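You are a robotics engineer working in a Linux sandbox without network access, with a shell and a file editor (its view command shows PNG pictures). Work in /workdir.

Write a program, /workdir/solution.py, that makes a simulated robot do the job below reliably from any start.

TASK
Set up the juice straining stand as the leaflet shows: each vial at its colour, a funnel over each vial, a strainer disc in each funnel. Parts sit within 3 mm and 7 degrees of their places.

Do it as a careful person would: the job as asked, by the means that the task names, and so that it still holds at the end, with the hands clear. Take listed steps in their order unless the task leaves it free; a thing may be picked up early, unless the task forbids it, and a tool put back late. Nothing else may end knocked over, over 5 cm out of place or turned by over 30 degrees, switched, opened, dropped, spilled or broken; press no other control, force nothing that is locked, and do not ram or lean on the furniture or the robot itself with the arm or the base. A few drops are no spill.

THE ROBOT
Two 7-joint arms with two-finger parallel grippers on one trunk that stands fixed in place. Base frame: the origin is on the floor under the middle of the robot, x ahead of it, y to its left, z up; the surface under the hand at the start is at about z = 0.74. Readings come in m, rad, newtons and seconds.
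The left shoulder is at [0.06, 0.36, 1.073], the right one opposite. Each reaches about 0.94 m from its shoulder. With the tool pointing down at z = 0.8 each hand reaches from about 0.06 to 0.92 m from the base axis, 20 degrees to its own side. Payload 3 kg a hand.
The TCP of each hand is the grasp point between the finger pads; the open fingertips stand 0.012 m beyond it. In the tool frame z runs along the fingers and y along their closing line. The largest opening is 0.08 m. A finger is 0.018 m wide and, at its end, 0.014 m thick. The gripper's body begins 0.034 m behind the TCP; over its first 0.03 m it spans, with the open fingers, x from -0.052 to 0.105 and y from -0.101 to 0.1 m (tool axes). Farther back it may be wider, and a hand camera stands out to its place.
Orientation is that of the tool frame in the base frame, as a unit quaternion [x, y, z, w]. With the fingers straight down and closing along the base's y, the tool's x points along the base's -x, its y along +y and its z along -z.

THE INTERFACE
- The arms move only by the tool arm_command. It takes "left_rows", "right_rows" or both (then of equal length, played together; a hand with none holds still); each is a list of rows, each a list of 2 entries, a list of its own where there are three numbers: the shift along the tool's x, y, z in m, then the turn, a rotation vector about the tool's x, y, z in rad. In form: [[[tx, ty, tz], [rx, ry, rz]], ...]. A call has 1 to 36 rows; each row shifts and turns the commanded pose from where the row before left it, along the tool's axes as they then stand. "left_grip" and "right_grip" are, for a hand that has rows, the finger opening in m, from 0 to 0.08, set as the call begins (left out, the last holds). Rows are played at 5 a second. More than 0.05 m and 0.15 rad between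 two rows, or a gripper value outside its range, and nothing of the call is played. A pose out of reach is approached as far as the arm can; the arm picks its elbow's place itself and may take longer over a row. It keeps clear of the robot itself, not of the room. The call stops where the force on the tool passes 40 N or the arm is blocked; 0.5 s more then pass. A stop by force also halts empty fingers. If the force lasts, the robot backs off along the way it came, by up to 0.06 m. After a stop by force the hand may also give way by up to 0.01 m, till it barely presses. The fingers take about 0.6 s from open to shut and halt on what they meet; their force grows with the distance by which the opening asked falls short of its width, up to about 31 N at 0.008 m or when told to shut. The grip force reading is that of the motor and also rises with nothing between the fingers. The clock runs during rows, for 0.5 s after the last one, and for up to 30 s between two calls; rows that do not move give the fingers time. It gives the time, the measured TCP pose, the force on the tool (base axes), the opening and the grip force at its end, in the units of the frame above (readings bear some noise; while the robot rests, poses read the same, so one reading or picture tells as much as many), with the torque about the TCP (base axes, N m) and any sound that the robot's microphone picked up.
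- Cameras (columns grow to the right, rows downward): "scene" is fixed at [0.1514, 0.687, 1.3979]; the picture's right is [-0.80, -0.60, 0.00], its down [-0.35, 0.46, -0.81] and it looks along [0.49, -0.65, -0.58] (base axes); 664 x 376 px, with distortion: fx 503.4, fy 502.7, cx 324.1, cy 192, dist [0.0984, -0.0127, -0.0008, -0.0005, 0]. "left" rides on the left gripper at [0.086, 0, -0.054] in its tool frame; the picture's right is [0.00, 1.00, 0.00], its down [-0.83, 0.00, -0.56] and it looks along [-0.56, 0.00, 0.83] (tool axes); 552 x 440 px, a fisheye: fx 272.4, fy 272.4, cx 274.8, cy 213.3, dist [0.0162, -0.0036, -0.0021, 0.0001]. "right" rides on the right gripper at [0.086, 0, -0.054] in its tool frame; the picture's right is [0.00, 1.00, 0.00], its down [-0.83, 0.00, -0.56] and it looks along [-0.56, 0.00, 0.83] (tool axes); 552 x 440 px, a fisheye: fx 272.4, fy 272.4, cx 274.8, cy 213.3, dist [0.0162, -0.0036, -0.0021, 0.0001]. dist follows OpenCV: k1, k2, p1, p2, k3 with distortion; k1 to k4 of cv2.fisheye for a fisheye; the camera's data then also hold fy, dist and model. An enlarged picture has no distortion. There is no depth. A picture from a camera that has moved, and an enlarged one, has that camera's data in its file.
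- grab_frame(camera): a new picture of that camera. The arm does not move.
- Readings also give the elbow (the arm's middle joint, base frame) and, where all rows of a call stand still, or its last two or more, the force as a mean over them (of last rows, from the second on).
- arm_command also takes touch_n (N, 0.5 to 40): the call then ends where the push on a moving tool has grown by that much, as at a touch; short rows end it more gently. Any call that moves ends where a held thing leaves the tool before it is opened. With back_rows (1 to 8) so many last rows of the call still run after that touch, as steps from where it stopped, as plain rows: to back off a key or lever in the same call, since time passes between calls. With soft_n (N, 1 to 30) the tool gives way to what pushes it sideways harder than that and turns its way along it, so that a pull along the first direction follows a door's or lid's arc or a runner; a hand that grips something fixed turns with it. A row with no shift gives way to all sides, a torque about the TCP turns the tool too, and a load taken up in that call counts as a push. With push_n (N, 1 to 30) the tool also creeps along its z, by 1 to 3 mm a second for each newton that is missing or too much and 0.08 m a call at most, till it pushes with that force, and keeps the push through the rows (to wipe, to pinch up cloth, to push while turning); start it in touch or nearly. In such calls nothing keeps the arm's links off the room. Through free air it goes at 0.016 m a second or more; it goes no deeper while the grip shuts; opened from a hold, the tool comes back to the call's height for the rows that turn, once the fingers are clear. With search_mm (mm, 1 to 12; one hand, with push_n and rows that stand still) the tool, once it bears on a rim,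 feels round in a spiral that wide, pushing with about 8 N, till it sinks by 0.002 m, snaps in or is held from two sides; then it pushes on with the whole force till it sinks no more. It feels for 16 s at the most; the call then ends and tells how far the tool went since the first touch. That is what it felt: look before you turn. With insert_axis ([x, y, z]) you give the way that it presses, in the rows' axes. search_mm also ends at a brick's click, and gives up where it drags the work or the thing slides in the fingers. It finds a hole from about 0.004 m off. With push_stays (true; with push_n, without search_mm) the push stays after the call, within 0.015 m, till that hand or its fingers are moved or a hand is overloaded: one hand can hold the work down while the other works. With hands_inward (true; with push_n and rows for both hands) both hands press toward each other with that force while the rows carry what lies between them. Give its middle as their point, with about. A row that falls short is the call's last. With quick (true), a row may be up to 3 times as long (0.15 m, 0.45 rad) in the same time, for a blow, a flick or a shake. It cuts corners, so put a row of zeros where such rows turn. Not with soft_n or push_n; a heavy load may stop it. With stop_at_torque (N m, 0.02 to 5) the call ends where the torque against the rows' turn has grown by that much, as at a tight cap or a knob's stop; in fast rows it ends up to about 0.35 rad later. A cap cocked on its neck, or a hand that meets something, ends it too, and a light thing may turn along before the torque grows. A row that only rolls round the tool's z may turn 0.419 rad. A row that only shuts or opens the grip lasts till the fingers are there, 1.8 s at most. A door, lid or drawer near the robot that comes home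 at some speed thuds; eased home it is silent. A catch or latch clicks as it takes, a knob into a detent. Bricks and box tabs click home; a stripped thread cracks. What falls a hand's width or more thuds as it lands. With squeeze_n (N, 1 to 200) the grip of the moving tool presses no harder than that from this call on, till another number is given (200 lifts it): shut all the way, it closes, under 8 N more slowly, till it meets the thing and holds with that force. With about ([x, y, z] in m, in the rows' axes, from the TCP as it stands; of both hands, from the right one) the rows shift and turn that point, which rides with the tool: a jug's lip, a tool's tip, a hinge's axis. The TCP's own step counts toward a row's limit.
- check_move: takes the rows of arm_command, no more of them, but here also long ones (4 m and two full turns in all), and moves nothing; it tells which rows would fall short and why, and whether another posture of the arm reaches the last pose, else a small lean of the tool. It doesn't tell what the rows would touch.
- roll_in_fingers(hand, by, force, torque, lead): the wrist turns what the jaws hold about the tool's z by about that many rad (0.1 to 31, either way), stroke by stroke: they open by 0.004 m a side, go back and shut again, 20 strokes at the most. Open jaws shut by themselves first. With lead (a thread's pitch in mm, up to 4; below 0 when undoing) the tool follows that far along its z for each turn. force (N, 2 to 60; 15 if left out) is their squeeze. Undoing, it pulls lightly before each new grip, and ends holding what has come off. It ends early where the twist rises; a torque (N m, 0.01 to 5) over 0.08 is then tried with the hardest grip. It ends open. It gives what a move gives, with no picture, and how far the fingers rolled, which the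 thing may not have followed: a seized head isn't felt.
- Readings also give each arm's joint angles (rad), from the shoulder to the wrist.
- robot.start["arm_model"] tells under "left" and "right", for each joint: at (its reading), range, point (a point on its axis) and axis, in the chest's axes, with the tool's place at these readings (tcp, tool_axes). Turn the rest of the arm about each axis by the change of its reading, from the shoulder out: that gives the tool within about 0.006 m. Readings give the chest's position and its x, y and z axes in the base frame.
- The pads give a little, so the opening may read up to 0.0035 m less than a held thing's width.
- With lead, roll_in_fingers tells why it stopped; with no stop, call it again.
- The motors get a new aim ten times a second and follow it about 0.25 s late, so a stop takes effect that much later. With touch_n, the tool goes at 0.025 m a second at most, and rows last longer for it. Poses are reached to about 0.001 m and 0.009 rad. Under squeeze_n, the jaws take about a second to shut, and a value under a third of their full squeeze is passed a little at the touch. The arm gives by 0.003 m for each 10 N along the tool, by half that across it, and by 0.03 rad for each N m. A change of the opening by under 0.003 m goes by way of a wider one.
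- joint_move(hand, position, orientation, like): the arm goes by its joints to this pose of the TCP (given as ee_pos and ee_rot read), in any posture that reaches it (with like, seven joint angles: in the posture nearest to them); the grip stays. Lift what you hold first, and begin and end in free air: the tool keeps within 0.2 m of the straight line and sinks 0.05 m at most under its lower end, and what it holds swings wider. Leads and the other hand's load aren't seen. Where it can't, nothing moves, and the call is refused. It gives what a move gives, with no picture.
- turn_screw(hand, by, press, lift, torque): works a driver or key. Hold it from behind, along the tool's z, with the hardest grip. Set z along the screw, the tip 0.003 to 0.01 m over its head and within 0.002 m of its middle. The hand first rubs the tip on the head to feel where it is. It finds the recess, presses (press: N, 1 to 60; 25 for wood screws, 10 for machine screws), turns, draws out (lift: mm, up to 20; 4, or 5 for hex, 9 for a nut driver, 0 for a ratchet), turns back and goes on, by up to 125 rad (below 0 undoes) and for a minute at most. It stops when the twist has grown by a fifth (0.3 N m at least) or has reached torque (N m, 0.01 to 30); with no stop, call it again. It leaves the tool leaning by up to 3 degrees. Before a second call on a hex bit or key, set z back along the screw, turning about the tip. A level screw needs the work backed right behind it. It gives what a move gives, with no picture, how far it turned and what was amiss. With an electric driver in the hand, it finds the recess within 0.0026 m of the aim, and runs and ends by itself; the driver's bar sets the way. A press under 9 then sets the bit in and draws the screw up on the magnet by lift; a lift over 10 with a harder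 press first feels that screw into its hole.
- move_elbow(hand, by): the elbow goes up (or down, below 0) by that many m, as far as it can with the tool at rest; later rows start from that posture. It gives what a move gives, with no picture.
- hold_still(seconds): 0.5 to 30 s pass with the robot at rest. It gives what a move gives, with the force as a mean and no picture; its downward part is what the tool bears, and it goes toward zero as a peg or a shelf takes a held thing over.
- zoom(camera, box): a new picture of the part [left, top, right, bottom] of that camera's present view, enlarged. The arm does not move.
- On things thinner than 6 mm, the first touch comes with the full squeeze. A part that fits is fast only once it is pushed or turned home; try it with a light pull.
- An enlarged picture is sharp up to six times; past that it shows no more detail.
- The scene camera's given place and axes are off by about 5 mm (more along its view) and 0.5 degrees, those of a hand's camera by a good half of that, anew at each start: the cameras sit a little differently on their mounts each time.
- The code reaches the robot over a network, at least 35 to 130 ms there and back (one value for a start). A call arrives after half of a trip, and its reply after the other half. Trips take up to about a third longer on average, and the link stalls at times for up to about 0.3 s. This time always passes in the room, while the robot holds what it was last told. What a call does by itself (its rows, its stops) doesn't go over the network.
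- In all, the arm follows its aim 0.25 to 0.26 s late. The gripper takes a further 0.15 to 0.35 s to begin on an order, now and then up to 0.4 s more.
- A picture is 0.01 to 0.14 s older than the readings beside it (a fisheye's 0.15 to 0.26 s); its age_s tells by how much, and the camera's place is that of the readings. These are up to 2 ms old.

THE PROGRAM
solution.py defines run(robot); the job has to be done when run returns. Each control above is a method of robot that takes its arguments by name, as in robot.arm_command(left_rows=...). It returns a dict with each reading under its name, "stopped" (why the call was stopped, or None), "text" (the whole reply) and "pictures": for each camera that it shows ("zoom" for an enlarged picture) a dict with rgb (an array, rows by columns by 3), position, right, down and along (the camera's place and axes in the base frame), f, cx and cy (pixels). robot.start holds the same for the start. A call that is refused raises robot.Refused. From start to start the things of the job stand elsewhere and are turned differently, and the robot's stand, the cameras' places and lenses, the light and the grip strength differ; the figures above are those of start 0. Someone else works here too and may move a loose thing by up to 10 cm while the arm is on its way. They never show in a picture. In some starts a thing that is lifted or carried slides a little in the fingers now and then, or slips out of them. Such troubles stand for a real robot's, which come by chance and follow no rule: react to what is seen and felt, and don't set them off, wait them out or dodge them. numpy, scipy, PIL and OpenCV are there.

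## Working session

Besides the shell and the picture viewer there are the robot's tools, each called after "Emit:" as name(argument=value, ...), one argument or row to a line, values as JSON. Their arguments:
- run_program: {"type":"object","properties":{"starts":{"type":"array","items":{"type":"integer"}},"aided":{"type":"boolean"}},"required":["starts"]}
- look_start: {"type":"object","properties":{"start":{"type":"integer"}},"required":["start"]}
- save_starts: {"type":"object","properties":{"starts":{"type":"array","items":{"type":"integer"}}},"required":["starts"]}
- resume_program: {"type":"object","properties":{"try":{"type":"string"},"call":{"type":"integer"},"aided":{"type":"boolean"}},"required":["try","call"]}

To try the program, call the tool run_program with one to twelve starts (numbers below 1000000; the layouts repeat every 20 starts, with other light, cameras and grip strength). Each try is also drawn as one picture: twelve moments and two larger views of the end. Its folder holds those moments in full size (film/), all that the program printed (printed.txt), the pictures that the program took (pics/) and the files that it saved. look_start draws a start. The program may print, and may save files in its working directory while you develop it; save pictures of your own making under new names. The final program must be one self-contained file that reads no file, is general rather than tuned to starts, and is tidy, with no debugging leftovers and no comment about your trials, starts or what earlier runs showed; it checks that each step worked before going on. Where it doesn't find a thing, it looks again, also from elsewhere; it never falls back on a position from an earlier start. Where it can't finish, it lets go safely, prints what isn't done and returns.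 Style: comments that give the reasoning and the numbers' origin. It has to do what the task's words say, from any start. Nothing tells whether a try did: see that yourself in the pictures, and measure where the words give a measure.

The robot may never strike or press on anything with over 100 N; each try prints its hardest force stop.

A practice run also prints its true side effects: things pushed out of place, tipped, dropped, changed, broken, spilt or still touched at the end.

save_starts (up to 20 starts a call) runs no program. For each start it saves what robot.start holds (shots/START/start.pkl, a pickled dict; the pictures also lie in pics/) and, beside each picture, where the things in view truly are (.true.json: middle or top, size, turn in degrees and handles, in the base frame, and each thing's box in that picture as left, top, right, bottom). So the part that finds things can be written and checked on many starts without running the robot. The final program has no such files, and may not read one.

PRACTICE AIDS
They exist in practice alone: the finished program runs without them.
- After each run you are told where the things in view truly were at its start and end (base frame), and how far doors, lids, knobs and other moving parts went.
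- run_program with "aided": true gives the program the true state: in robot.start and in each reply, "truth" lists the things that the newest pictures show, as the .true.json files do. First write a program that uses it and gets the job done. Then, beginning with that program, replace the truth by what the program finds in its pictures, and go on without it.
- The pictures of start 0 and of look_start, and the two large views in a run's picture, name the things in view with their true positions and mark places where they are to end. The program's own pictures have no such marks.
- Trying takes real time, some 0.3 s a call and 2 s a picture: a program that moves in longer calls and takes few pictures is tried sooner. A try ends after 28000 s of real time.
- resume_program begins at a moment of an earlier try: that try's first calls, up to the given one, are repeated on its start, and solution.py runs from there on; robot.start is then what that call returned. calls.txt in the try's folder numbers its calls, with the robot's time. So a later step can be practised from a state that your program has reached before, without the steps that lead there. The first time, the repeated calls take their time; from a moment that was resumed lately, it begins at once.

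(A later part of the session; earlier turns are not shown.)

Emit:
run_program(
  starts=[61,62,64,65,66,68,69,72],
)

```text
start 61: the program ran to its end; ended at 1101 s after 512 calls; force stops 0; side effects: none; picture: runs/015_start61/film.png
truly, at the start (base frame, m): pillar middle [0.359, 0.229, 0.786], turned -104.0 degrees; pillar middle [0.264, 0.326, 0.786], turned -76.0 degrees; bridge bar middle [0.268, -0.012, 0.746], turned -95.0 degrees; red vial middle [0.412, 0.353, 0.771], turned 89.0 degrees; filter funnel middle [0.41, -0.264, 0.778], turned -90.0 degrees; strainer disc middle [0.351, -0.231, 0.762], turned -120.0 degrees; yellow vial middle [0.47, 0.25, 0.771], turned -77.0 degrees; filter funnel middle [0.41, -0.32, 0.778], turned -90.0 degrees; strainer disc middle [0.305, -0.309, 0.762], turned -77.0 degrees; green vial middle [0.465, 0.41, 0.771], turned 145.0 degrees; filter funnel middle [0.392, -0.427, 0.768], turned 117.0 degrees; strainer disc middle [0.327, -0.394, 0.762], turned -97.0 degrees; blue vial middle [0.424, 0.282, 0.771], turned 93.0 degrees; filter funnel middle [0.597, -0.335, 0.768], turned 9.0 degrees; strainer disc middle [0.245, -0.308, 0.762], turned -75.0 degrees; purple vial middle [0.553, 0.269, 0.771], turned 105.0 degrees
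truly, at the end (base frame, m): pillar middle [0.409, -0.158, 0.794], turned -105.0 degrees; pillar middle [0.409, 0.158, 0.794], turned -76.0 degrees; bridge bar middle [0.409, -0.001, 0.83], turned -90.0 degrees; filter funnel middle [0.408, 0.11, 0.836], turned -99.0 degrees; strainer disc middle [0.407, 0.111, 0.862], turned -120.0 degrees; filter funnel middle [0.408, 0.056, 0.836], turned -94.0 degrees; strainer disc middle [0.408, 0.056, 0.862], turned -85.0 degrees; filter funnel middle [0.408, -0.112, 0.836], turned 116.0 degrees; strainer disc middle [0.327, -0.394, 0.762], turned -97.0 degrees; filter funnel middle [0.408, 0.0, 0.836], turned 27.0 degrees; strainer disc middle [0.407, 0.0, 0.862], turned -76.0 degrees; filter funnel middle [0.409, -0.058, 0.836], turned -50.0 degrees; strainer disc middle [0.27, -0.399, 0.762], turned 47.0 degrees
183 Taking stock: the left hand did not arrive: stopped in row 8 (left hand): the held thing left the tool; the commanded pose is now the measured one.
246 identify vial [0.472 0.27  0.753] lean 90 hd -15 -> vial [0.472 0.27  0.753] lean 89 hd -16 0.84 [28, 29, 30] 9s
343 DROP pillar at [0.377 0.083 0.842]
346 Taking stock: the fingers do not hold the pillar.
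409 identify pillar [0.382 0.044 0.791] lean 180 hd -174 -> pillar [0.382 0.043 0.791] lean 179 hd -159 0.50 [43, 44, 45] 47s
409 flipped pillar [0.382 0.043 0.807] lean 1 hd 21
511 DROP bar at [0.409 0.002 0.872]
514 Taking stock: the fingers do not hold the bar.
553 DROP funnel at [ 0.409 -0.169  0.872]
556 Taking stock: the fingers do not hold the funnel.
627 identify funnel [ 0.409 -0.119  0.853] lean 63 hd 90 -> funnel [ 0.409 -0.119  0.853] lean 62 hd 90 0.57 [62, 63, 64] 39s
730 Taking stock: the fingers met something on their way down to the funnel.
1010 Taking stock: the disc did not stay in its place.
1077 Taking stock: the left hand did not arrive: None.
1080 Taking stock: the left hand did not arrive: None.
1083 Taking stock: it found no way there; nothing moved.
1085 Taking stock: it found no way there; nothing moved.
1087 Stopped: it found no way there; nothing moved.
1101 Not done: 2 x disc.
1101 end real 2427

start 62: the program ran to its end; ended at 1180 s after 437 calls; force stops 0; side effects: none; picture: runs/015_start62/film.png
truly, at the start (base frame, m): pillar middle [0.449, 0.362, 0.786], turned -105.0 degrees; pillar middle [0.434, 0.413, 0.786], turned -96.0 degrees; bridge bar middle [0.437, 0.133, 0.746], turned -87.0 degrees; red vial middle [0.547, 0.448, 0.771], turned -78.0 degrees; filter funnel middle [0.56, -0.164, 0.778], turned -90.0 degrees; strainer disc middle [0.455, -0.106, 0.762], turned -96.0 degrees; yellow vial middle [0.708, 0.304, 0.771], turned 132.0 degrees; filter funnel middle [0.56, -0.22, 0.778], turned -90.0 degrees; strainer disc middle [0.505, -0.119, 0.762], turned -90.0 degrees; green vial middle [0.535, 0.508, 0.771], turned -84.0 degrees; filter funnel middle [0.55, -0.349, 0.758], turned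 -101.0 degrees; strainer disc middle [0.511, -0.413, 0.762], turned 110.0 degrees; blue vial middle [0.559, 0.323, 0.771], turned 37.0 degrees; filter funnel middle [0.705, -0.231, 0.768], turned 70.0 degrees; strainer disc middle [0.392, -0.116, 0.762], turned 31.0 degrees; purple vial middle [0.73, 0.44, 0.771], turned -95.0 degrees
truly, at the end (base frame, m): pillar middle [0.449, 0.362, 0.786], turned -105.0 degrees; pillar middle [0.434, 0.413, 0.786], turned -96.0 degrees; bridge bar middle [0.437, 0.133, 0.746], turned -87.0 degrees; red vial middle [0.559, 0.212, 0.779], turned -77.0 degrees; filter funnel middle [0.56, -0.164, 0.778], turned -90.0 degrees; strainer disc middle [0.455, -0.106, 0.762], turned -96.0 degrees; yellow vial middle [0.558, 0.156, 0.779], turned 132.0 degrees; filter funnel middle [0.56, -0.22, 0.778], turned -90.0 degrees; strainer disc middle [0.505, -0.119, 0.762], turned -90.0 degrees; green vial middle [0.635, 0.425, 0.754], turned -29.0 degrees; filter funnel middle [0.55, -0.349, 0.758], turned -101.0 degrees; strainer disc middle [0.511, -0.413, 0.762], turned 110.0 degrees; blue vial middle [0.558, 0.044, 0.779], turned 36.0 degrees; filter funnel middle [0.705, -0.231, 0.768], turned 70.0 degrees; strainer disc middle [0.392, -0.116, 0.762], turned 31.0 degrees; purple vial middle [0.558, -0.011, 0.779], turned -95.0 degrees
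194 0.841]
249 Taking stock: the fingers do not hold the vial.
307 identify vial [0.499 0.178 0.754] lean 90 hd 93 -> vial [0.499 0.178 0.753] lean 90 hd 93 0.87 [35, 36, 37] 31s
307 aside vial [0.499 0.178 0.754] lean 90 hd 93 -> vial [0.499 0.178 0.754] lean 90 hd 93 False
398 identify vial [0.501 0.153 0.753] lean 90 hd 90 -> vial [0.501 0.153 0.753] lean 89 hd 90 0.87 [42, 43, 44] 22s
398 push vial [0.5   0.178 0.754] lean 90 hd 92 True
398 aside vial [0.501 0.153 0.754] lean 89 hd 90 -> vial [0.501 0.153 0.754] lean 89 hd 90 False
489 identify vial [0.501 0.178 0.753] lean 90 hd 90 -> vial [0.501 0.178 0.753] lean 89 hd 90 0.88 [49, 50, 51] 25s
489 push vial [0.501 0.153 0.754] lean 90 hd 91 True
489 aside vial [0.501 0.178 0.754] lean 89 hd 90 -> vial [0.501 0.178 0.754] lean 89 hd 90 False
582 identify vial [0.501 0.202 0.754] lean 90 hd 90 -> vial [0.501 0.202 0.753] lean 90 hd 90 0.89 [56, 57, 58] 33s
582 push vial [0.501 0.178 0.754] lean 89 hd 91 True
582 aside vial [0.501 0.202 0.754] lean 90 hd 90 -> vial [0.501 0.202 0.754] lean 90 hd 90 False
678 identify vial [0.502 0.267 0.754] lean 88 hd -89 -> vial [0.501 0.267 0.753] lean 90 hd 90 0.81 [63, 64, 65] 15s
678 push vial [0.501 0.202 0.754] lean 89 hd 91 True
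724 DROP vial at [0.613 0.402 0.821]
726 Taking stock: the fingers do not hold the vial.
774 identify vial [0.646 0.432 0.754] lean 89 hd 60 -> vial [0.647 0.433 0.753] lean 89 hd 60 0.80 [70, 71, 72] 11s
804 Taking stock: the left hand did not arrive: stopped in row 30 (left hand): the held thing left the tool; the commanded pose is now the measured one.
861 identify vial [0.653 0.345 0.754] lean 90 hd -8 -> vial [0.653 0.345 0.753] lean 89 hd -8 0.78 [77, 78, 79] 5s
890 Taking stock: the left hand did not arrive: stopped in row 10 (left hand): the held thing left the tool; the commanded pose is now the measured one.
922 flipped vial [0.707 0.336 0.771] lean 180 hd 41
984 Taking stock: the vial did not stay in its place.
1039 identify vial [0.622 0.455 0.753] lean 89 hd -60 -> vial [0.622 0.455 0.753] lean 89 hd 120 0.82 [90, 91, 92] 6s
1061 DROP vial at [0.616 0.396 0.888]
1063 Taking stock: the fingers do not hold the vial.
1117 identify vial [0.607 0.323 0.754] lean 90 hd -86 -> vial [0.608 0.323 0.754] lean 89 hd -86 0.80 [97, 98, 99] 6s
1173 Stopped: the vial did not stay in its place.
1180 Not done: 1 x vial.
1180 Not done: 2 x pillar.
1180 Not done: 1 x bar.
1180 Not done: 5 x funnel.
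1180 Not done: 5 x disc.
1180 end real 2502

start 64: the program ran to its end; ended at 1387 s after 614 calls; force stops 0; side effects: none; picture: runs/015_start64/film.png
truly, at the start (base frame, m): pillar middle [0.496, 0.279, 0.786], turned -63.0 degrees; pillar middle [0.542, 0.282, 0.786], turned -67.0 degrees; bridge bar middle [0.472, 0.071, 0.746], turned -93.0 degrees; red vial middle [0.54, 0.351, 0.771], turned 169.0 degrees; filter funnel middle [0.61, -0.214, 0.778], turned -90.0 degrees; strainer disc middle [0.505, -0.159, 0.762], turned -137.0 degrees; yellow vial middle [0.748, 0.205, 0.771], turned 70.0 degrees; filter funnel middle [0.61, -0.27, 0.778], turned -90.0 degrees; strainer disc middle [0.538, -0.287, 0.762], turned 62.0 degrees; green vial middle [0.673, 0.445, 0.771], turned -166.0 degrees; filter funnel middle [0.608, -0.378, 0.768], turned 132.0 degrees; strainer disc middle [0.482, -0.374, 0.762], turned -41.0 degrees; blue vial middle [0.611, 0.299, 0.771], turned -93.0 degrees; filter funnel middle [0.67, -0.242, 0.778], turned -90.0 degrees; strainer disc middle [0.504, -0.228, 0.762], turned -82.0 degrees; purple vial middle [0.71, 0.316, 0.771], turned 78.0 degrees
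truly, at the end (base frame, m): pillar middle [0.609, -0.109, 0.794], turned -63.0 degrees; pillar middle [0.609, 0.208, 0.794], turned -61.0 degrees; bridge bar middle [0.61, 0.05, 0.83], turned -90.0 degrees; red vial middle [0.608, 0.162, 0.779], turned 170.0 degrees; filter funnel middle [0.609, 0.106, 0.836], turned -90.0 degrees; strainer disc middle [0.608, 0.106, 0.862], turned -141.0 degrees; yellow vial middle [0.609, 0.106, 0.779], turned 68.0 degrees; filter funnel middle [0.609, -0.062, 0.836], turned -75.0 degrees; strainer disc middle [0.608, 0.05, 0.862], turned 62.0 degrees; green vial middle [0.608, 0.049, 0.779], turned -166.0 degrees; filter funnel middle [0.609, 0.049, 0.836], turned 116.0 degrees; strainer disc middle [0.609, -0.063, 0.862], turned -33.0 degrees; blue vial middle [0.609, -0.006, 0.779], turned -107.0 degrees; filter funnel middle [0.609, -0.006, 0.836], turned -74.0 degrees; strainer disc middle [0.609, 0.162, 0.862], turned -68.0 degrees; purple vial middle [0.609, -0.062, 0.779], turned -46.0 degrees
86 identify funnel [ 0.767 -0.347  0.762] lean 88 hd -39 -> funnel [ 0.767 -0.347  0.762] lean 91 hd -39 0.66 [12, 13, 14] 26s
162 DROP vial at [0.681 0.198 0.842]
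164 Taking stock: the fingers do not hold the vial.
227 identify vial [0.669 0.11  0.755] lean 91 hd -89 -> vial [0.669 0.11  0.754] lean 89 hd -89 0.83 [23, 24, 25] 33s
227 aside vial [0.669 0.11  0.754] lean 89 hd -89 -> vial [0.669 0.11  0.754] lean 89 hd -89 False
269 aside vial [0.67  0.11  0.754] lean 90 hd -89 -> vial [0.67  0.11  0.754] lean 90 hd -89 False
303 aside vial [0.67  0.11  0.754] lean 90 hd -89 -> vial [0.67  0.11  0.754] lean 90 hd -89 False
337 aside vial [0.67  0.11  0.754] lean 90 hd -89 -> vial [0.67  0.11  0.754] lean 90 hd -89 False
372 Taking stock: a vial is not where it was.
421 identify vial [0.696 0.174 0.754] lean 90 hd 66 -> vial [0.696 0.174 0.754] lean 91 hd 67 0.83 [42, 43, 44] 23s
421 flipped vial [0.696 0.174 0.754] lean 89 hd -113
471 DROP vial at [0.768 0.317 0.776]
473 Taking stock: the fingers do not hold the vial.
522 identify vial [0.747 0.308 0.754] lean 90 hd 28 -> vial [0.747 0.308 0.754] lean 90 hd -151 0.85 [49, 50, 51] 9s
541 Taking stock: the left hand did not arrive: stopped in row 8 (left hand): the held thing left the tool; the commanded pose is now the measured one.
602 identify vial [0.718 0.29  0.753] lean 90 hd -143 -> vial [0.718 0.29  0.754] lean 90 hd -142 0.82 [56, 57, 58] 11s
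657 Taking stock: the vial did not stay in its place.
715 identify vial [0.755 0.313 0.753] lean 90 hd -154 -> vial [0.755 0.313 0.753] lean 90 hd -153 0.84 [65, 66, 67] 5s
778 DROP pillar at [0.577 0.085 0.841]
780 Taking stock: the fingers do not hold the pillar.
847 identify pillar [0.579 0.072 0.808] lean 0 hd -47 -> pillar [0.579 0.072 0.792] lean 180 hd -48 0.61 [76, 77, 78] 39s
847 flipped pillar [0.579 0.072 0.808] lean 0 hd 132
1386 The stand is set up.
1386 end real 2815

start 65: the program ran to its end; ended at 2380 s after 1001 calls; force stops 1, the hardest at 40 N; side effects: none; picture: runs/015_start65/film.png
truly, at the start (base frame, m): pillar middle [0.46, 0.305, 0.786], turned -96.0 degrees; pillar middle [0.39, 0.342, 0.786], turned -96.0 degrees; bridge bar middle [0.422, 0.084, 0.746], turned 77.0 degrees; red vial middle [0.67, 0.411, 0.771], turned 157.0 degrees; filter funnel middle [0.56, -0.214, 0.778], turned -90.0 degrees; strainer disc middle [0.456, -0.134, 0.762], turned -56.0 degrees; yellow vial middle [0.639, 0.25, 0.771], turned 61.0 degrees; filter funnel middle [0.56, -0.27, 0.778], turned -90.0 degrees; strainer disc middle [0.481, -0.228, 0.762], turned 138.0 degrees; green vial middle [0.499, 0.359, 0.771], turned 73.0 degrees; filter funnel middle [0.613, -0.384, 0.768], turned 42.0 degrees; strainer disc middle [0.501, -0.301, 0.762], turned -67.0 degrees; blue vial middle [0.575, 0.279, 0.771], turned -59.0 degrees; filter funnel middle [0.709, -0.16, 0.768], turned -78.0 degrees; strainer disc middle [0.399, -0.202, 0.762], turned 136.0 degrees; purple vial middle [0.706, 0.244, 0.771], turned 35.0 degrees
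truly, at the end (base frame, m): pillar middle [0.559, -0.109, 0.794], turned -79.0 degrees; pillar middle [0.559, 0.207, 0.794], turned -99.0 degrees; bridge bar middle [0.559, 0.049, 0.83], turned 90.0 degrees; red vial middle [0.558, 0.161, 0.779], turned -73.0 degrees; filter funnel middle [0.56, -0.008, 0.836], turned -90.0 degrees; strainer disc middle [0.559, 0.103, 0.862], turned -55.0 degrees; yellow vial middle [0.559, 0.105, 0.779], turned 46.0 degrees; filter funnel middle [0.558, 0.16, 0.836], turned -92.0 degrees; strainer disc middle [0.558, 0.159, 0.862], turned 137.0 degrees; green vial middle [0.559, 0.05, 0.779], turned 131.0 degrees; filter funnel middle [0.559, -0.064, 0.836], turned 41.0 degrees; strainer disc middle [0.501, -0.301, 0.762], turned -67.0 degrees; blue vial middle [0.56, -0.007, 0.779], turned -44.0 degrees; filter funnel middle [0.558, 0.104, 0.836], turned -80.0 degrees; strainer disc middle [0.56, 0.047, 0.864], turned 154.0 degrees; purple vial middle [0.56, -0.063, 0.779], turned 21.0 degrees
nd no way there; nothing moved.
590 Taking stock: the left hand did not arrive: stopped in row 8 (left hand): the held thing left the tool; the commanded pose is now the measured one.
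646 identify vial [0.518 0.308 0.753] lean 90 hd -70 -> vial [0.518 0.308 0.753] lean 89 hd -70 0.85 [59, 60, 61] 13s
698 aside vial [0.518 0.308 0.755] lean 89 hd -70 -> vial [0.559 0.408 0.754] lean 89 hd -0 True
724 Taking stock: the fingers do not hold the vial.
793 identify vial [0.537 0.052 0.774] lean 90 hd 162 -> vial [0.537 0.052 0.775] lean 90 hd 162 0.79 [69, 70, 71] 30s
793 flipped vial [0.537 0.052 0.775] lean 90 hd -18
852 aside vial [0.537 0.052 0.775] lean 90 hd -18 -> vial [0.56  0.407 0.754] lean 90 hd 30 True
907 Taking stock: the left hand did not arrive: stopped in row 7 (left hand): the held thing left the tool; the commanded pose is now the measured one.
1134 Taking stock: a funnel is not where it was.
1198 identify funnel [ 0.7   -0.289  0.758] lean 58 hd 50 -> funnel [ 0.7   -0.289  0.758] lean 60 hd 51 0.76 [107, 108, 109] 8s
1383 Taking stock: the funnel does not go into its place.
1626 Taking stock: the right hand did not arrive: stopped in row 16 (right hand): the held thing left the tool; the commanded pose is now the measured one.
1680 identify disc [ 0.403 -0.162  0.752] lean 106 hd -143 -> disc [ 0.403 -0.162  0.751] lean 105 hd -143 0.60 [145, 146, 147] 4s
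1744 aside disc [ 0.403 -0.162  0.752] lean 105 hd -143 -> disc [ 0.42  -0.101  0.752] lean 104 hd 177 True
1772 Taking stock: the funnel is not where it was.
1870 aside disc [0.417 0.08  0.752] lean 106 hd 88 -> disc [0.419 0.108 0.752] lean 105 hd 149 True
1893 Taking stock: the funnel is not where it was.
1986 aside disc [0.421 0.08  0.752] lean 106 hd 91 -> disc [0.42  0.109 0.752] lean 105 hd 151 True
2003 Taking stock: the funnel is not where it was.
2072 Taking stock: the right hand did not arrive: stopped in row 8 (right hand): the held thing left the tool; the commanded pose is now the measured one.
2130 identify disc [0.379 0.078 0.752] lean 106 hd 133 -> disc [0.379 0.078 0.751] lean 106 hd 134 0.62 [182, 183, 184] 7s
2156 Taking stock: the funnel is not where it was.
2263 Taking stock: the funnel is not where it was.
2284 Taking stock: the disc did not stay in its place.
2338 identify disc [0.422 0.081 0.752] lean 106 hd 94 -> disc [0.422 0.082 0.751] lean 106 hd 95 0.62 [200, 201, 202] 4s
2365 Stopped: the funnel is not where it was.
2380 Not done: 3 x disc.
2380 end real 4167

start 66: the program ran to its end; ended at 2421 s after 900 calls; force stops 0; side effects: none; picture: runs/015_start66/film.png
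truly, at the start (base frame, m): pillar middle [0.439, 0.294, 0.786], turned -92.0 degrees; pillar middle [0.441, 0.38, 0.786], turned -102.0 degrees; bridge bar middle [0.436, 0.08, 0.746], turned -97.0 degrees; red vial middle [0.643, 0.251, 0.771], turned 0.0 degrees; filter funnel middle [0.56, -0.214, 0.778], turned -90.0 degrees; strainer disc middle [0.492, -0.182, 0.762], turned -43.0 degrees; yellow vial middle [0.569, 0.289, 0.771], turned -90.0 degrees; filter funnel middle [0.56, -0.27, 0.778], turned -90.0 degrees; strainer disc middle [0.503, -0.251, 0.762], turned -76.0 degrees; green vial middle [0.548, 0.356, 0.771], turned -56.0 degrees; filter funnel middle [0.575, -0.387, 0.768], turned 120.0 degrees; strainer disc middle [0.464, -0.308, 0.762], turned -91.0 degrees; blue vial middle [0.498, 0.293, 0.771], turned -131.0 degrees; filter funnel middle [0.726, -0.193, 0.768], turned -177.0 degrees; strainer disc middle [0.402, -0.135, 0.762], turned 86.0 degrees; purple vial middle [0.639, 0.423, 0.771], turned 40.0 degrees
truly, at the end (base frame, m): pillar middle [0.559, -0.108, 0.794], turned -92.0 degrees; pillar middle [0.56, 0.208, 0.794], turned -102.0 degrees; bridge bar middle [0.559, 0.049, 0.83], turned -90.0 degrees; red vial middle [0.558, 0.161, 0.779], turned -8.0 degrees; filter funnel middle [0.559, 0.105, 0.836], turned -90.0 degrees; strainer disc middle [0.559, 0.162, 0.862], turned -43.0 degrees; yellow vial middle [0.559, 0.107, 0.779], turned -83.0 degrees; filter funnel middle [0.559, -0.008, 0.836], turned -87.0 degrees; strainer disc middle [0.558, -0.063, 0.862], turned -77.0 degrees; green vial middle [0.56, 0.049, 0.779], turned -50.0 degrees; filter funnel middle [0.558, -0.064, 0.836], turned 126.0 degrees; strainer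 disc middle [0.56, 0.048, 0.862], turned -91.0 degrees; blue vial middle [0.558, -0.006, 0.779], turned -148.0 degrees; filter funnel middle [0.559, 0.048, 0.836], turned -175.0 degrees; strainer disc middle [0.559, 0.104, 0.862], turned 86.0 degrees; purple vial middle [0.558, -0.062, 0.779], turned 39.0 degrees
lean 90 hd -97 False
1074 identify vial [0.478 0.124 0.754] lean 90 hd 83 -> vial [0.478 0.124 0.753] lean 89 hd -97 0.83 [87, 88, 89] 15s
1074 push vial [0.475 0.103 0.754] lean 90 hd -96 True
1074 aside vial [0.478 0.124 0.754] lean 89 hd -97 -> vial [0.478 0.124 0.754] lean 89 hd -97 False
1173 identify vial [0.484 0.147 0.754] lean 90 hd 82 -> vial [0.484 0.147 0.754] lean 90 hd 83 0.81 [94, 95, 96] 10s
1173 flipped vial [0.484 0.147 0.754] lean 90 hd -97
1173 push vial [0.479 0.124 0.754] lean 90 hd -97 True
1173 aside vial [0.484 0.147 0.754] lean 90 hd -97 -> vial [0.484 0.147 0.754] lean 90 hd -97 False
1274 identify vial [0.489 0.169 0.754] lean 91 hd -98 -> vial [0.489 0.168 0.754] lean 90 hd -98 0.85 [101, 102, 103] 10s
1274 push vial [0.486 0.147 0.754] lean 90 hd -97 True
1274 aside vial [0.489 0.168 0.754] lean 90 hd -98 -> vial [0.489 0.168 0.754] lean 90 hd -98 False
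1359 identify vial [0.488 0.158 0.754] lean 89 hd -98 -> vial [0.488 0.159 0.754] lean 90 hd -97 0.83 [108, 109, 110] 9s
1359 push vial [0.489 0.168 0.754] lean 89 hd -98 True
1359 aside vial [0.488 0.159 0.754] lean 90 hd -97 -> vial [0.488 0.159 0.754] lean 90 hd -97 False
1458 identify vial [0.491 0.181 0.756] lean 89 hd -98 -> vial [0.492 0.182 0.755] lean 91 hd -97 0.72 [115, 116, 117] 9s
1458 push vial [0.488 0.159 0.754] lean 90 hd -97 True
1458 aside vial [0.492 0.182 0.754] lean 91 hd -97 -> vial [0.492 0.182 0.754] lean 91 hd -97 False
1540 identify vial [0.493 0.187 0.755] lean 89 hd -98 -> vial [0.493 0.187 0.754] lean 90 hd -98 0.74 [122, 123, 124] 13s
1540 push vial [0.493 0.183 0.754] lean 90 hd -97 True
1540 aside vial [0.493 0.187 0.754] lean 90 hd -98 -> vial [0.493 0.187 0.754] lean 90 hd -98 False
1637 identify vial [0.499 0.21  0.755] lean 90 hd -95 -> vial [0.5   0.211 0.754] lean 90 hd 85 0.77 [129, 130, 131] 9s
1637 flipped vial [0.5   0.211 0.754] lean 90 hd -95
1637 push vial [0.492 0.186 0.754] lean 91 hd -98 True
1637 aside vial [0.5   0.211 0.754] lean 90 hd -95 -> vial [0.5   0.211 0.754] lean 90 hd -95 False
1716 identify vial [0.501 0.232 0.755] lean 90 hd 87 -> vial [0.501 0.232 0.754] lean 91 hd 87 0.74 [136, 137, 138] 10s
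1716 flipped vial [0.501 0.232 0.755] lean 89 hd -93
1716 push vial [0.5   0.211 0.754] lean 90 hd -95 True
1790 Taking stock: the vial did not stay in its place.
1853 identify vial [0.57  0.333 0.753] lean 90 hd 30 -> vial [0.57  0.333 0.754] lean 89 hd 30 0.86 [145, 146, 147] 4s
2420 The stand is set up.
2420 end real 5066

start 68: the program ran to its end; ended at 1061 s after 520 calls; force stops 0; side effects: none; picture: runs/015_start68/film.png
truly, at the start (base frame, m): pillar middle [0.402, 0.282, 0.786], turned -63.0 degrees; pillar middle [0.451, 0.405, 0.786], turned -61.0 degrees; bridge bar middle [0.443, 0.054, 0.746], turned -99.0 degrees; red vial middle [0.62, 0.291, 0.771], turned -7.0 degrees; filter funnel middle [0.56, -0.214, 0.778], turned -90.0 degrees; strainer disc middle [0.489, -0.182, 0.762], turned -65.0 degrees; yellow vial middle [0.607, 0.343, 0.771], turned 8.0 degrees; filter funnel middle [0.56, -0.27, 0.778], turned -90.0 degrees; strainer disc middle [0.447, -0.279, 0.762], turned -152.0 degrees; green vial middle [0.684, 0.421, 0.771], turned 44.0 degrees; filter funnel middle [0.619, -0.435, 0.768], turned 50.0 degrees; strainer disc middle [0.446, -0.381, 0.762], turned -31.0 degrees; blue vial middle [0.479, 0.323, 0.771], turned -15.0 degrees; filter funnel middle [0.684, -0.246, 0.768], turned -108.0 degrees; strainer disc middle [0.426, -0.159, 0.762], turned 29.0 degrees; purple vial middle [0.664, 0.23, 0.771], turned 156.0 degrees
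truly, at the end (base frame, m): pillar middle [0.559, 0.208, 0.794], turned -79.0 degrees; pillar middle [0.559, -0.108, 0.794], turned -61.0 degrees; bridge bar middle [0.559, 0.05, 0.83], turned -90.0 degrees; red vial middle [0.56, 0.163, 0.779], turned -6.0 degrees; filter funnel middle [0.559, -0.006, 0.836], turned -91.0 degrees; strainer disc middle [0.559, 0.05, 0.862], turned -70.0 degrees; yellow vial middle [0.559, 0.105, 0.779], turned 5.0 degrees; filter funnel middle [0.559, 0.107, 0.836], turned -89.0 degrees; strainer disc middle [0.558, 0.107, 0.862], turned -152.0 degrees; green vial middle [0.558, 0.05, 0.779], turned 36.0 degrees; filter funnel middle [0.559, 0.163, 0.836], turned 50.0 degrees; strainer disc middle [0.559, -0.007, 0.862], turned -31.0 degrees; blue vial middle [0.559, -0.006, 0.779], turned -16.0 degrees; filter funnel middle [0.558, -0.062, 0.836], turned -147.0 degrees; strainer disc middle [0.558, 0.162, 0.862], turned 28.0 degrees; purple vial middle [0.559, -0.063, 0.779], turned 157.0 degrees
88 Taking stock: the left hand did not arrive: stopped in row 7 (left hand): the held thing left the tool; the commanded pose is now the measured one.
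239 DROP vial at [0.591 0.226 0.783]
241 Taking stock: the fingers do not hold the vial.
323 identify vial [0.579 0.2   0.79 ] lean 179 hd 139 -> vial [0.58  0.199 0.791] lean 1 hd -108 0.70 [30, 31, 32] 28s
373 DROP vial at [0.593 0.271 0.843]
376 Taking stock: the fingers do not hold the vial.
443 identify vial [0.586 0.225 0.791] lean 1 hd -22 -> vial [0.586 0.225 0.789] lean 179 hd -160 0.61 [41, 42, 43] 34s
443 flipped vial [0.586 0.225 0.789] lean 1 hd 20
565 DROP pillar at [0.517 0.228 0.782]
568 Taking stock: the fingers do not hold the pillar.
612 Taking stock: the left hand did not arrive: stopped in row 8 (left hand): the held thing left the tool; the commanded pose is now the measured one.
1061 The stand is set up.
1061 end real 2037

start 69: the program ran to its end; ended at 1601 s after 688 calls; force stops 0; side effects: none; picture: runs/015_start69/film.png
truly, at the start (base frame, m): pillar middle [0.484, 0.305, 0.786], turned -102.0 degrees; pillar middle [0.526, 0.41, 0.786], turned -121.0 degrees; bridge bar middle [0.473, 0.071, 0.746], turned -84.0 degrees; red vial middle [0.626, 0.286, 0.771], turned -97.0 degrees; filter funnel middle [0.61, -0.214, 0.778], turned -90.0 degrees; strainer disc middle [0.518, -0.181, 0.762], turned -89.0 degrees; yellow vial middle [0.728, 0.184, 0.771], turned 115.0 degrees; filter funnel middle [0.61, -0.27, 0.778], turned -90.0 degrees; strainer disc middle [0.549, -0.257, 0.762], turned -99.0 degrees; green vial middle [0.456, 0.415, 0.771], turned -40.0 degrees; filter funnel middle [0.621, -0.42, 0.768], turned -105.0 degrees; strainer disc middle [0.51, -0.404, 0.762], turned 146.0 degrees; blue vial middle [0.56, 0.293, 0.771], turned 14.0 degrees; filter funnel middle [0.67, -0.242, 0.778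], turned -90.0 degrees; strainer disc middle [0.464, -0.189, 0.762], turned 81.0 degrees; purple vial middle [0.691, 0.449, 0.771], turned -174.0 degrees
truly, at the end (base frame, m): pillar middle [0.609, -0.108, 0.794], turned -120.0 degrees; pillar middle [0.609, 0.208, 0.794], turned -137.0 degrees; bridge bar middle [0.608, 0.05, 0.83], turned -90.0 degrees; red vial middle [0.609, 0.162, 0.779], turned -98.0 degrees; filter funnel middle [0.609, 0.106, 0.836], turned -90.0 degrees; strainer disc middle [0.608, 0.162, 0.862], turned -90.0 degrees; yellow vial middle [0.608, 0.107, 0.779], turned 13.0 degrees; filter funnel middle [0.608, -0.007, 0.836], turned -105.0 degrees; strainer disc middle [0.609, -0.063, 0.862], turned -103.0 degrees; green vial middle [0.609, 0.049, 0.779], turned -40.0 degrees; filter funnel middle [0.607, 0.049, 0.836], turned -105.0 degrees; strainer disc middle [0.606, 0.049, 0.862], turned 141.0 degrees; blue vial middle [0.608, -0.007, 0.779], turned 13.0 degrees; filter funnel middle [0.609, -0.062, 0.836], turned -105.0 degrees; strainer disc middle [0.609, 0.106, 0.862], turned 76.0 degrees; purple vial middle [0.608, -0.062, 0.779], turned 119.0 degrees
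86 identify funnel [ 0.713 -0.356  0.758] lean 60 hd -58 -> funnel [ 0.714 -0.356  0.758] lean 59 hd -60 0.75 [12, 13, 14] 43s
195 Taking stock: the left hand did not arrive: stopped in row 10 (left hand): the held thing left the tool; the commanded pose is now the measured one.
259 identify vial [0.739 0.152 0.754] lean 91 hd 174 -> vial [0.739 0.151 0.753] lean 89 hd -6 0.75 [27, 28, 29] 5s
317 Taking stock: the vial did not stay in its place.
386 identify vial [0.609 0.313 0.753] lean 89 hd 1 -> vial [0.609 0.313 0.753] lean 89 hd 1 0.82 [36, 37, 38] 14s
413 DROP vial at [0.634 0.233 0.854]
416 Taking stock: the fingers do not hold the vial.
480 identify vial [0.539 0.389 0.754] lean 90 hd -168 -> vial [0.539 0.387 0.753] lean 89 hd -168 0.76 [43, 44, 45] 34s
539 aside vial [0.539 0.387 0.755] lean 89 hd -168 -> vial [0.541 0.531 0.754] lean 90 hd 90 True
610 Taking stock: the left hand did not arrive: stopped in row 22 (left hand): the held thing left the tool; the commanded pose is now the measured one.
663 identify vial [0.692 0.368 0.754] lean 90 hd 61 -> vial [0.692 0.368 0.754] lean 90 hd 61 0.83 [57, 58, 59] 9s
691 DROP vial at [0.658 0.272 0.886]
693 Taking stock: the fingers do not hold the vial.
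834 DROP pillar at [0.566 0.029 0.84 ]
837 Taking stock: the fingers do not hold the pillar.
911 identify pillar [0.575 0.003 0.791] lean 180 hd 31 -> pillar [0.575 0.003 0.791] lean 180 hd -18 0.71 [76, 77, 78] 45s
911 flipped pillar [0.575 0.003 0.807] lean 0 hd 162
1324 Taking stock: a disc is not where it was.
1486 Taking stock: the right hand did not arrive: stopped in row 8 (right hand): the held thing left the tool; the commanded pose is now the measured one.
1601 The stand is set up.
1601 end real 3027

start 72: the program ran to its end; ended at 1053 s after 493 calls; force stops 0; side effects: none; picture: runs/015_start72/film.png
truly, at the start (base frame, m): pillar middle [0.516, 0.292, 0.786], turned -77.0 degrees; pillar middle [0.444, 0.34, 0.786], turned -56.0 degrees; bridge bar middle [0.467, 0.045, 0.746], turned -95.0 degrees; red vial middle [0.6, 0.376, 0.771], turned 24.0 degrees; filter funnel middle [0.61, -0.214, 0.778], turned -90.0 degrees; strainer disc middle [0.555, -0.195, 0.762], turned -96.0 degrees; yellow vial middle [0.725, 0.222, 0.771], turned 8.0 degrees; filter funnel middle [0.61, -0.27, 0.778], turned -90.0 degrees; strainer disc middle [0.552, -0.281, 0.762], turned -70.0 degrees; green vial middle [0.548, 0.479, 0.771], turned -17.0 degrees; filter funnel middle [0.61, -0.326, 0.778], turned -90.0 degrees; strainer disc middle [0.457, -0.349, 0.762], turned 50.0 degrees; blue vial middle [0.693, 0.27, 0.771], turned 177.0 degrees; filter funnel middle [0.801, -0.216, 0.768], turned -124.0 degrees; strainer disc middle [0.451, -0.213, 0.762], turned 112.0 degrees; purple vial middle [0.58, 0.31, 0.771], turned 142.0 degrees
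truly, at the end (base frame, m): pillar middle [0.609, -0.109, 0.794], turned -62.0 degrees; pillar middle [0.61, 0.207, 0.794], turned -40.0 degrees; bridge bar middle [0.609, 0.048, 0.83], turned -90.0 degrees; red vial middle [0.609, 0.161, 0.779], turned 12.0 degrees; filter funnel middle [0.609, 0.16, 0.836], turned -89.0 degrees; strainer disc middle [0.608, -0.063, 0.862], turned -95.0 degrees; yellow vial middle [0.608, 0.106, 0.779], turned 8.0 degrees; filter funnel middle [0.609, 0.104, 0.836], turned -90.0 degrees; strainer disc middle [0.608, -0.009, 0.862], turned -69.0 degrees; green vial middle [0.608, 0.05, 0.779], turned -18.0 degrees; filter funnel middle [0.608, 0.048, 0.836], turned -88.0 degrees; strainer disc middle [0.607, 0.047, 0.862], turned 50.0 degrees; blue vial middle [0.609, -0.006, 0.779], turned -143.0 degrees; filter funnel middle [0.609, -0.063, 0.836], turned -123.0 degrees; strainer disc middle [0.609, 0.159, 0.862], turned 110.0 degrees; purple vial middle [0.61, -0.063, 0.779], turned 129.0 degrees
96 identify vial [0.581 0.311 0.771] lean 1 hd -48 -> vial [0.581 0.311 0.772] lean 0 hd -166 0.68 [12, 13, 14] 11s
205 DROP vial at [0.652 0.134 0.842]
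207 Taking stock: the fingers do not hold the vial.
271 identify vial [0.678 0.114 0.754] lean 90 hd -0 -> vial [0.678 0.114 0.754] lean 89 hd 180 0.85 [27, 28, 29] 32s
271 flipped vial [0.678 0.114 0.754] lean 91 hd -0
311 DROP vial at [ 0.611 -0.006  0.84 ]
313 Taking stock: the fingers do not hold the vial.
397 DROP vial at [0.589 0.237 0.842]
399 Taking stock: the fingers do not hold the vial.
470 identify vial [0.588 0.206 0.792] lean 178 hd 45 -> vial [0.588 0.205 0.791] lean 179 hd -176 0.72 [42, 43, 44] 21s
470 flipped vial [0.588 0.205 0.791] lean 1 hd 4
1052 The stand is set up.
1052 end real 1989
```

```bash
cd /workdir; cat /tmp/mc/err1; for f in /tmp/mv_*.txt; do echo $f $(grep -c '^ok' $f) $(grep -c FAIL $f); grep FAIL $f | cut -c1-170; done; ps aux | grep mv.py | head -3
```

```text
/tmp/mv_bar.txt 39 1
FAIL 0 L0 bar [0.913 0.151 0.752] lean 0 hd -91  27s
/tmp/mv_disc0.txt 40 0
/tmp/mv_funnel0.txt 31 0
/tmp/mv_funnel1.txt 30 0
/tmp/mv_pillar0.txt 20 0
/tmp/mv_vial0.txt 30 0
agent     6549  0.0  0.0   4320  2676 ?        S    01:42   0:00 grep mv.py
```

```bash
cd /workdir; awk '$1>975' runs/015_start61/dbg.txt | cut -c1-220 | head -40; echo; awk '$1>625 && $1<790' runs/015_start61/dbg.txt | grep -vE "refit" | cut -c1-200 | head -30
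```

```text
         vial [0.472 0.27  0.753] lean 90 hd -15 0.82
         pillar [0.585 0.025 0.75 ] lean 87 hd 81 0.26
         pillar [0.382 0.044 0.791] lean 180 hd -174 0.44 
         pillar [ 0.468 -0.226  0.766] lean 124 hd -36 0.35 
         pillar [ 0.4   -0.229  0.784] lean 152 hd -50 0.35 
         pillar [ 0.422 -0.222  0.775] lean 77 hd 16 0.31
         funnel [ 0.229 -0.295  0.771] lean 46 hd 180 0.42 
         funnel [ 0.211 -0.318  0.76 ] lean 76 hd 180 0.33 
         funnel [ 0.221 -0.266  0.76 ] lean 51 hd 180 0.31 
         funnel [ 0.223 -0.048  0.764] lean 47 hd 180 0.28
         funnel [ 0.409 -0.119  0.853] lean 63 hd 90 0.53 
         funnel [ 0.229 -0.303  0.77 ] lean 46 hd 180 0.42 
         funnel [ 0.392 -0.337  0.786] lean 112 hd -179 0.40 
         funnel [ 0.404 -0.173  0.8  ] lean 61 hd -89 0.34
 983.7   feel 6 (-0.4 0.9 -0.4) 5mr F [0.0, 0.0, -0.1] w 0.025 
 990.6   held view 98 sc 0.70 slip (0.2 0.4 0.5) [ 0.3 -1.9  0. ] w 0.0122
 992.8   feel 4 (0.7 0.6 -0.3) 9mr F [-0.2, 0.4, -0.8] w 0.0122 
 997.9   feel 3 (-0.2 1.3 27.0) 4mr F [-0.6, 0.4, 1.0] w 0.0122 stopped in row 5 (left hand): 
 999.2   feel 6 (0.2 -0.1 26.2) 4mr F [-1.0, -0.1, 0.4] w 0.0122 stopped in row 4 (left hand): 
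1003.5   spiral stopped in row 5 (left hand): it sank and bears again, or is held from two sides; the commanded pose is now the measured one
1003.5 refit disc [ 0.41  -0.001  0.862] lean 0 hd 57 (3.4 -1.4 0.0) sc 0.59 sh 0.24 True [99] placed
1007.3   centre sc 0.59 sh 0.24 part-seat (3.4 -1.4 0.0) in base (1.1 -1.3 78.5) moved (-2.1 1.4 0.7) base [0.4087 0.0001 0.761 ]
1010.2 Taking stock: the disc did not stay in its place.
1032.5 refit leaflet [ 0.566 -0.042  0.743] lean 60 hd 168 (-1.6 -2.7 0.0) sc 0.74 sh 0.43 True [101, 102, 103] 
1032.5 admit disc [0.406 0.    0.862] lean 0 hd 61 True  placed
1032.5 found; lack [] base [ 0.4088 -0.      0.761 ] rack True leaflet True real 2288
1032.5   refused left [ 0.408 -0.057  0.93 ] -75/-10
1032.5   refused left [ 0.408 -0.057  0.93 ] -60/-10
1032.5   refused left [ 0.409 -0.057  0.93 ] -90/-10
1032.5   refused left [ 0.408 -0.057  0.93 ] -45/-10
1032.5   refused left [ 0.409 -0.057  0.93 ] -105/-10
1032.5   refused left [ 0.409 -0.057  0.93 ] -120/-10
1032.5   refused left [ 0.408 -0.057  0.93 ] -45/-20
1032.5   refused left [ 0.408 -0.057  0.93 ] -30/-10
1032.5   refused left [ 0.408 -0.056  0.93 ] -60/-20
1032.5   refused left [ 0.409 -0.057  0.93 ] 45/10
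1032.5   refused left [ 0.408 -0.056  0.93 ] -60/-20
1032.5   refused left [ 0.409 -0.056  0.93 ] 60/20
1032.5 no plan for ['disc [ 0.328 -0.394  0.763] lean 0 hd 54', 'disc [ 0.27  -0.4    0.762] lean 0 hd 54'] 51s
1032.5 aside? disc [ 0.328 -0.394  0.763] lean 0 hd 54

 627.2 identify funnel [ 0.409 -0.119  0.853] lean 63 hd 90 -> funnel [ 0.409 -0.119  0.853] lean 62 hd 90 0.57 [62, 63, 64] 39s
 627.2 admit funnel [ 0.409 -0.119  0.853] lean 62 hd 90 True  
 627.2 found; lack [] base [0.4095 0.0005 0.761 ] rack True leaflet True real 1617
 627.2 plan funnel [ 0.409 -0.119  0.853] lean 62 hd 90 right gap 12 90/38>90/-24 to [0.409 0.113 0.808] draw (0.0 0.0 8.0) 10s
 650.8   feel 6 (-0.5 2.0 -2.0) 5mr F [0.7, -0.1, 0.7] w 0.0546 
 658.3   held view 66 sc 0.70 slip (-0.8 0.5 1.5) [-0.   0.6  0. ] w 0.042
 660.4   feel 4 (-1.6 0.5 2.0) 7mr F [1.1, -1.0, -0.1] w 0.042 
 668.8   feel 3 (-0.5 1.8 5.0) 6mr F [0.7, -0.5, 0.4] w 0.042 stopped in row 22 (right hand)
 670.4   centre sc 0.43 sh 0.76 part-seat (0.0 2.5 0.0) in base (-1.0 115.7 47.0) moved (0.4 -2.4 0.5) base [0.4095 0.0005 0.761 ]
 673.3 placed funnel (0.5 -0.3 0.0) view 68
 677.8 plan funnel [ 0.41  -0.319  0.778] lean 0 hd 17 right gap 12 90/0>90/0 to [0.409 0.057 0.808] draw (0.0 0.0 0.0) 14s
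 691.4   feel 6 (0.4 -1.8 -0.3) 5mr F [-0.6, 0.1, 0.4] w 0.0542 
 698.9   held view 70 sc 0.71 slip (0.7 0.5 -0.7) [ 0.3 -0.7  0. ] w 0.0411
 701.3   feel 4 (-0.5 1.7 -0.6) 7mr F [0.6, -0.1, 0.2] w 0.0411 
 709.9   feel 3 (-0.2 -0.5 4.9) 8mr F [0.2, 1.6, 0.7] w 0.0411 stopped in row 23 (right hand)
 713.8   centre sc 0.68 sh 0.84 part-seat (0.5 0.4 0.0) in base (-0.3 56.5 47.0) moved (-0.1 -0.2 0.6) base [0.4095 0.0005 0.761 ]
 716.7 placed funnel (0.2 0.5 0.0) view 72
 716.7 plan funnel [ 0.599 -0.333  0.768] lean 0 hd -119 right gap 12 75/-10>75/-10 to [ 0.409 -0.     0.808] draw (0.0 0.0 0.0) 8s
 730.4   feel 6 (2.0 -0.9 4.9) 3mr F [0.0, 0.1, -0.8] w 0.0542 
 730.4 Taking stock: the fingers met something on their way down to the funnel.
 754.4 admit funnel [ 0.597 -0.334  0.768] lean 0 hd -94 True  
 754.4 found; lack [] base [0.4093 0.0014 0.761 ] rack True leaflet True real 1804
 754.4 plan funnel [ 0.597 -0.334  0.768] lean 0 hd -94 right gap 12 45/-10>60/-10 to [0.409 0.001 0.808] draw (0.0 0.0 0.0) 13s
 771.0   feel 6 (0.0 0.0 -1.1) 5mr F [-0.8, 0.5, 0.2] w 0.0542 
 778.8   held view 78 sc 0.67 slip (1.0 0.5 -1.3) [-0.1 -0.1  0.1] w 0.0421
 781.4   feel 4 (1.9 0.9 1.5) 3mr F [0.6, 0.0, -0.4] w 0.0421 
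```

```bash
cd /workdir; awk '$1+0>1032 && /^ *[0-9]/' runs/015_start61/dbg.txt | grep -v refused | cut -c1-260 | tail -14; grep -c refused runs/01[45]*/dbg.txt; grep -E "plan disc" runs/015_start61/dbg.txt | cut -c1-160; grep -n -B3 -A3 "did not arrive: None" runs/015_start61/dbg.txt | cut -c1-200 | head -8
```

```text
1032.5 refit leaflet [ 0.566 -0.042  0.743] lean 60 hd 168 (-1.6 -2.7 0.0) sc 0.74 sh 0.43 True [101, 102, 103] 
1032.5 admit disc [0.406 0.    0.862] lean 0 hd 61 True  placed
1032.5 found; lack [] base [ 0.4088 -0.      0.761 ] rack True leaflet True real 2288
1032.5 no plan for ['disc [ 0.328 -0.394  0.763] lean 0 hd 54', 'disc [ 0.27  -0.4    0.762] lean 0 hd 54'] 51s
1032.5 aside? disc [ 0.328 -0.394  0.763] lean 0 hd 54
1032.5 plan disc [ 0.328 -0.394  0.763] lean 0 hd 54 left gap 12 -75/-20>-60/-20 to [ 0.269 -0.18   0.74 ] draw (0.0 0.0 0.0) 28s
1077.2 Taking stock: the left hand did not arrive: None.
1079.6 Taking stock: the left hand did not arrive: None.
1083.0 Taking stock: it found no way there; nothing moved.
1084.9 Taking stock: it found no way there; nothing moved.
1086.7 Stopped: it found no way there; nothing moved.
1101.3 Not done: 2 x disc.
1101.3 end real 2427
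runs/014_start47/dbg.txt:0
runs/014_start50/dbg.txt:0
runs/014_start51/dbg.txt:0
runs/014_start56/dbg.txt:0
runs/014_start58/dbg.txt:0
runs/014_start60/dbg.txt:0
runs/014_start63/dbg.txt:0
runs/014_start73/dbg.txt:0
runs/015_start61/dbg.txt:15
runs/015_start62/dbg.txt:0
runs/015_start64/dbg.txt:0
runs/015_start65/dbg.txt:0
runs/015_start66/dbg.txt:0
runs/015_start68/dbg.txt:0
runs/015_start69/dbg.txt:0
runs/015_start72/dbg.txt:0
 879.2 plan disc [ 0.351 -0.229  0.763] lean 0 hd 5 left gap 12 15/0>15/0 to [0.41  0.112 0.84 ] draw (0.0 0.0 0.0) 16s
 916.6 plan disc [ 0.305 -0.309  0.763] lean 0 hd 75 left gap 12 15/0>15/0 to [0.409 0.056 0.84 ] draw (0.0 0.0 0.0) 9s
 970.0 plan disc [ 0.245 -0.307  0.763] lean 0 hd -50 left gap 12 -15/0>-15/0 to [ 0.408 -0.001  0.84 ] draw (0.0 0.0 0.0) 14s
1032.5 plan disc [ 0.328 -0.394  0.763] lean 0 hd 54 left gap 12 -75/-20>-60/-20 to [ 0.269 -0.18   0.74 ] draw (0.0 0.0 0.0) 28s
241-1032.5 aside? disc [ 0.328 -0.394  0.763] lean 0 hd 54
242-1032.5   refused left [ 0.268 -0.179  0.803] -45/-20
243-1032.5 plan disc [ 0.328 -0.394  0.763] lean 0 hd 54 left gap 12 -75/-20>-60/-20 to [ 0.269 -0.18   0.74 ] draw (0.0 0.0 0.0) 28s
244:1077.2 Taking stock: the left hand did not arrive: None.
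245:1079.6 Taking stock: the left hand did not arrive: None.
246-1083.0 Taking stock: it found no way there; nothing moved.
247-1084.9 Taking stock: it found no way there; nothing moved.
248-1086.7 Stopped: it found no way there; nothing moved.
```

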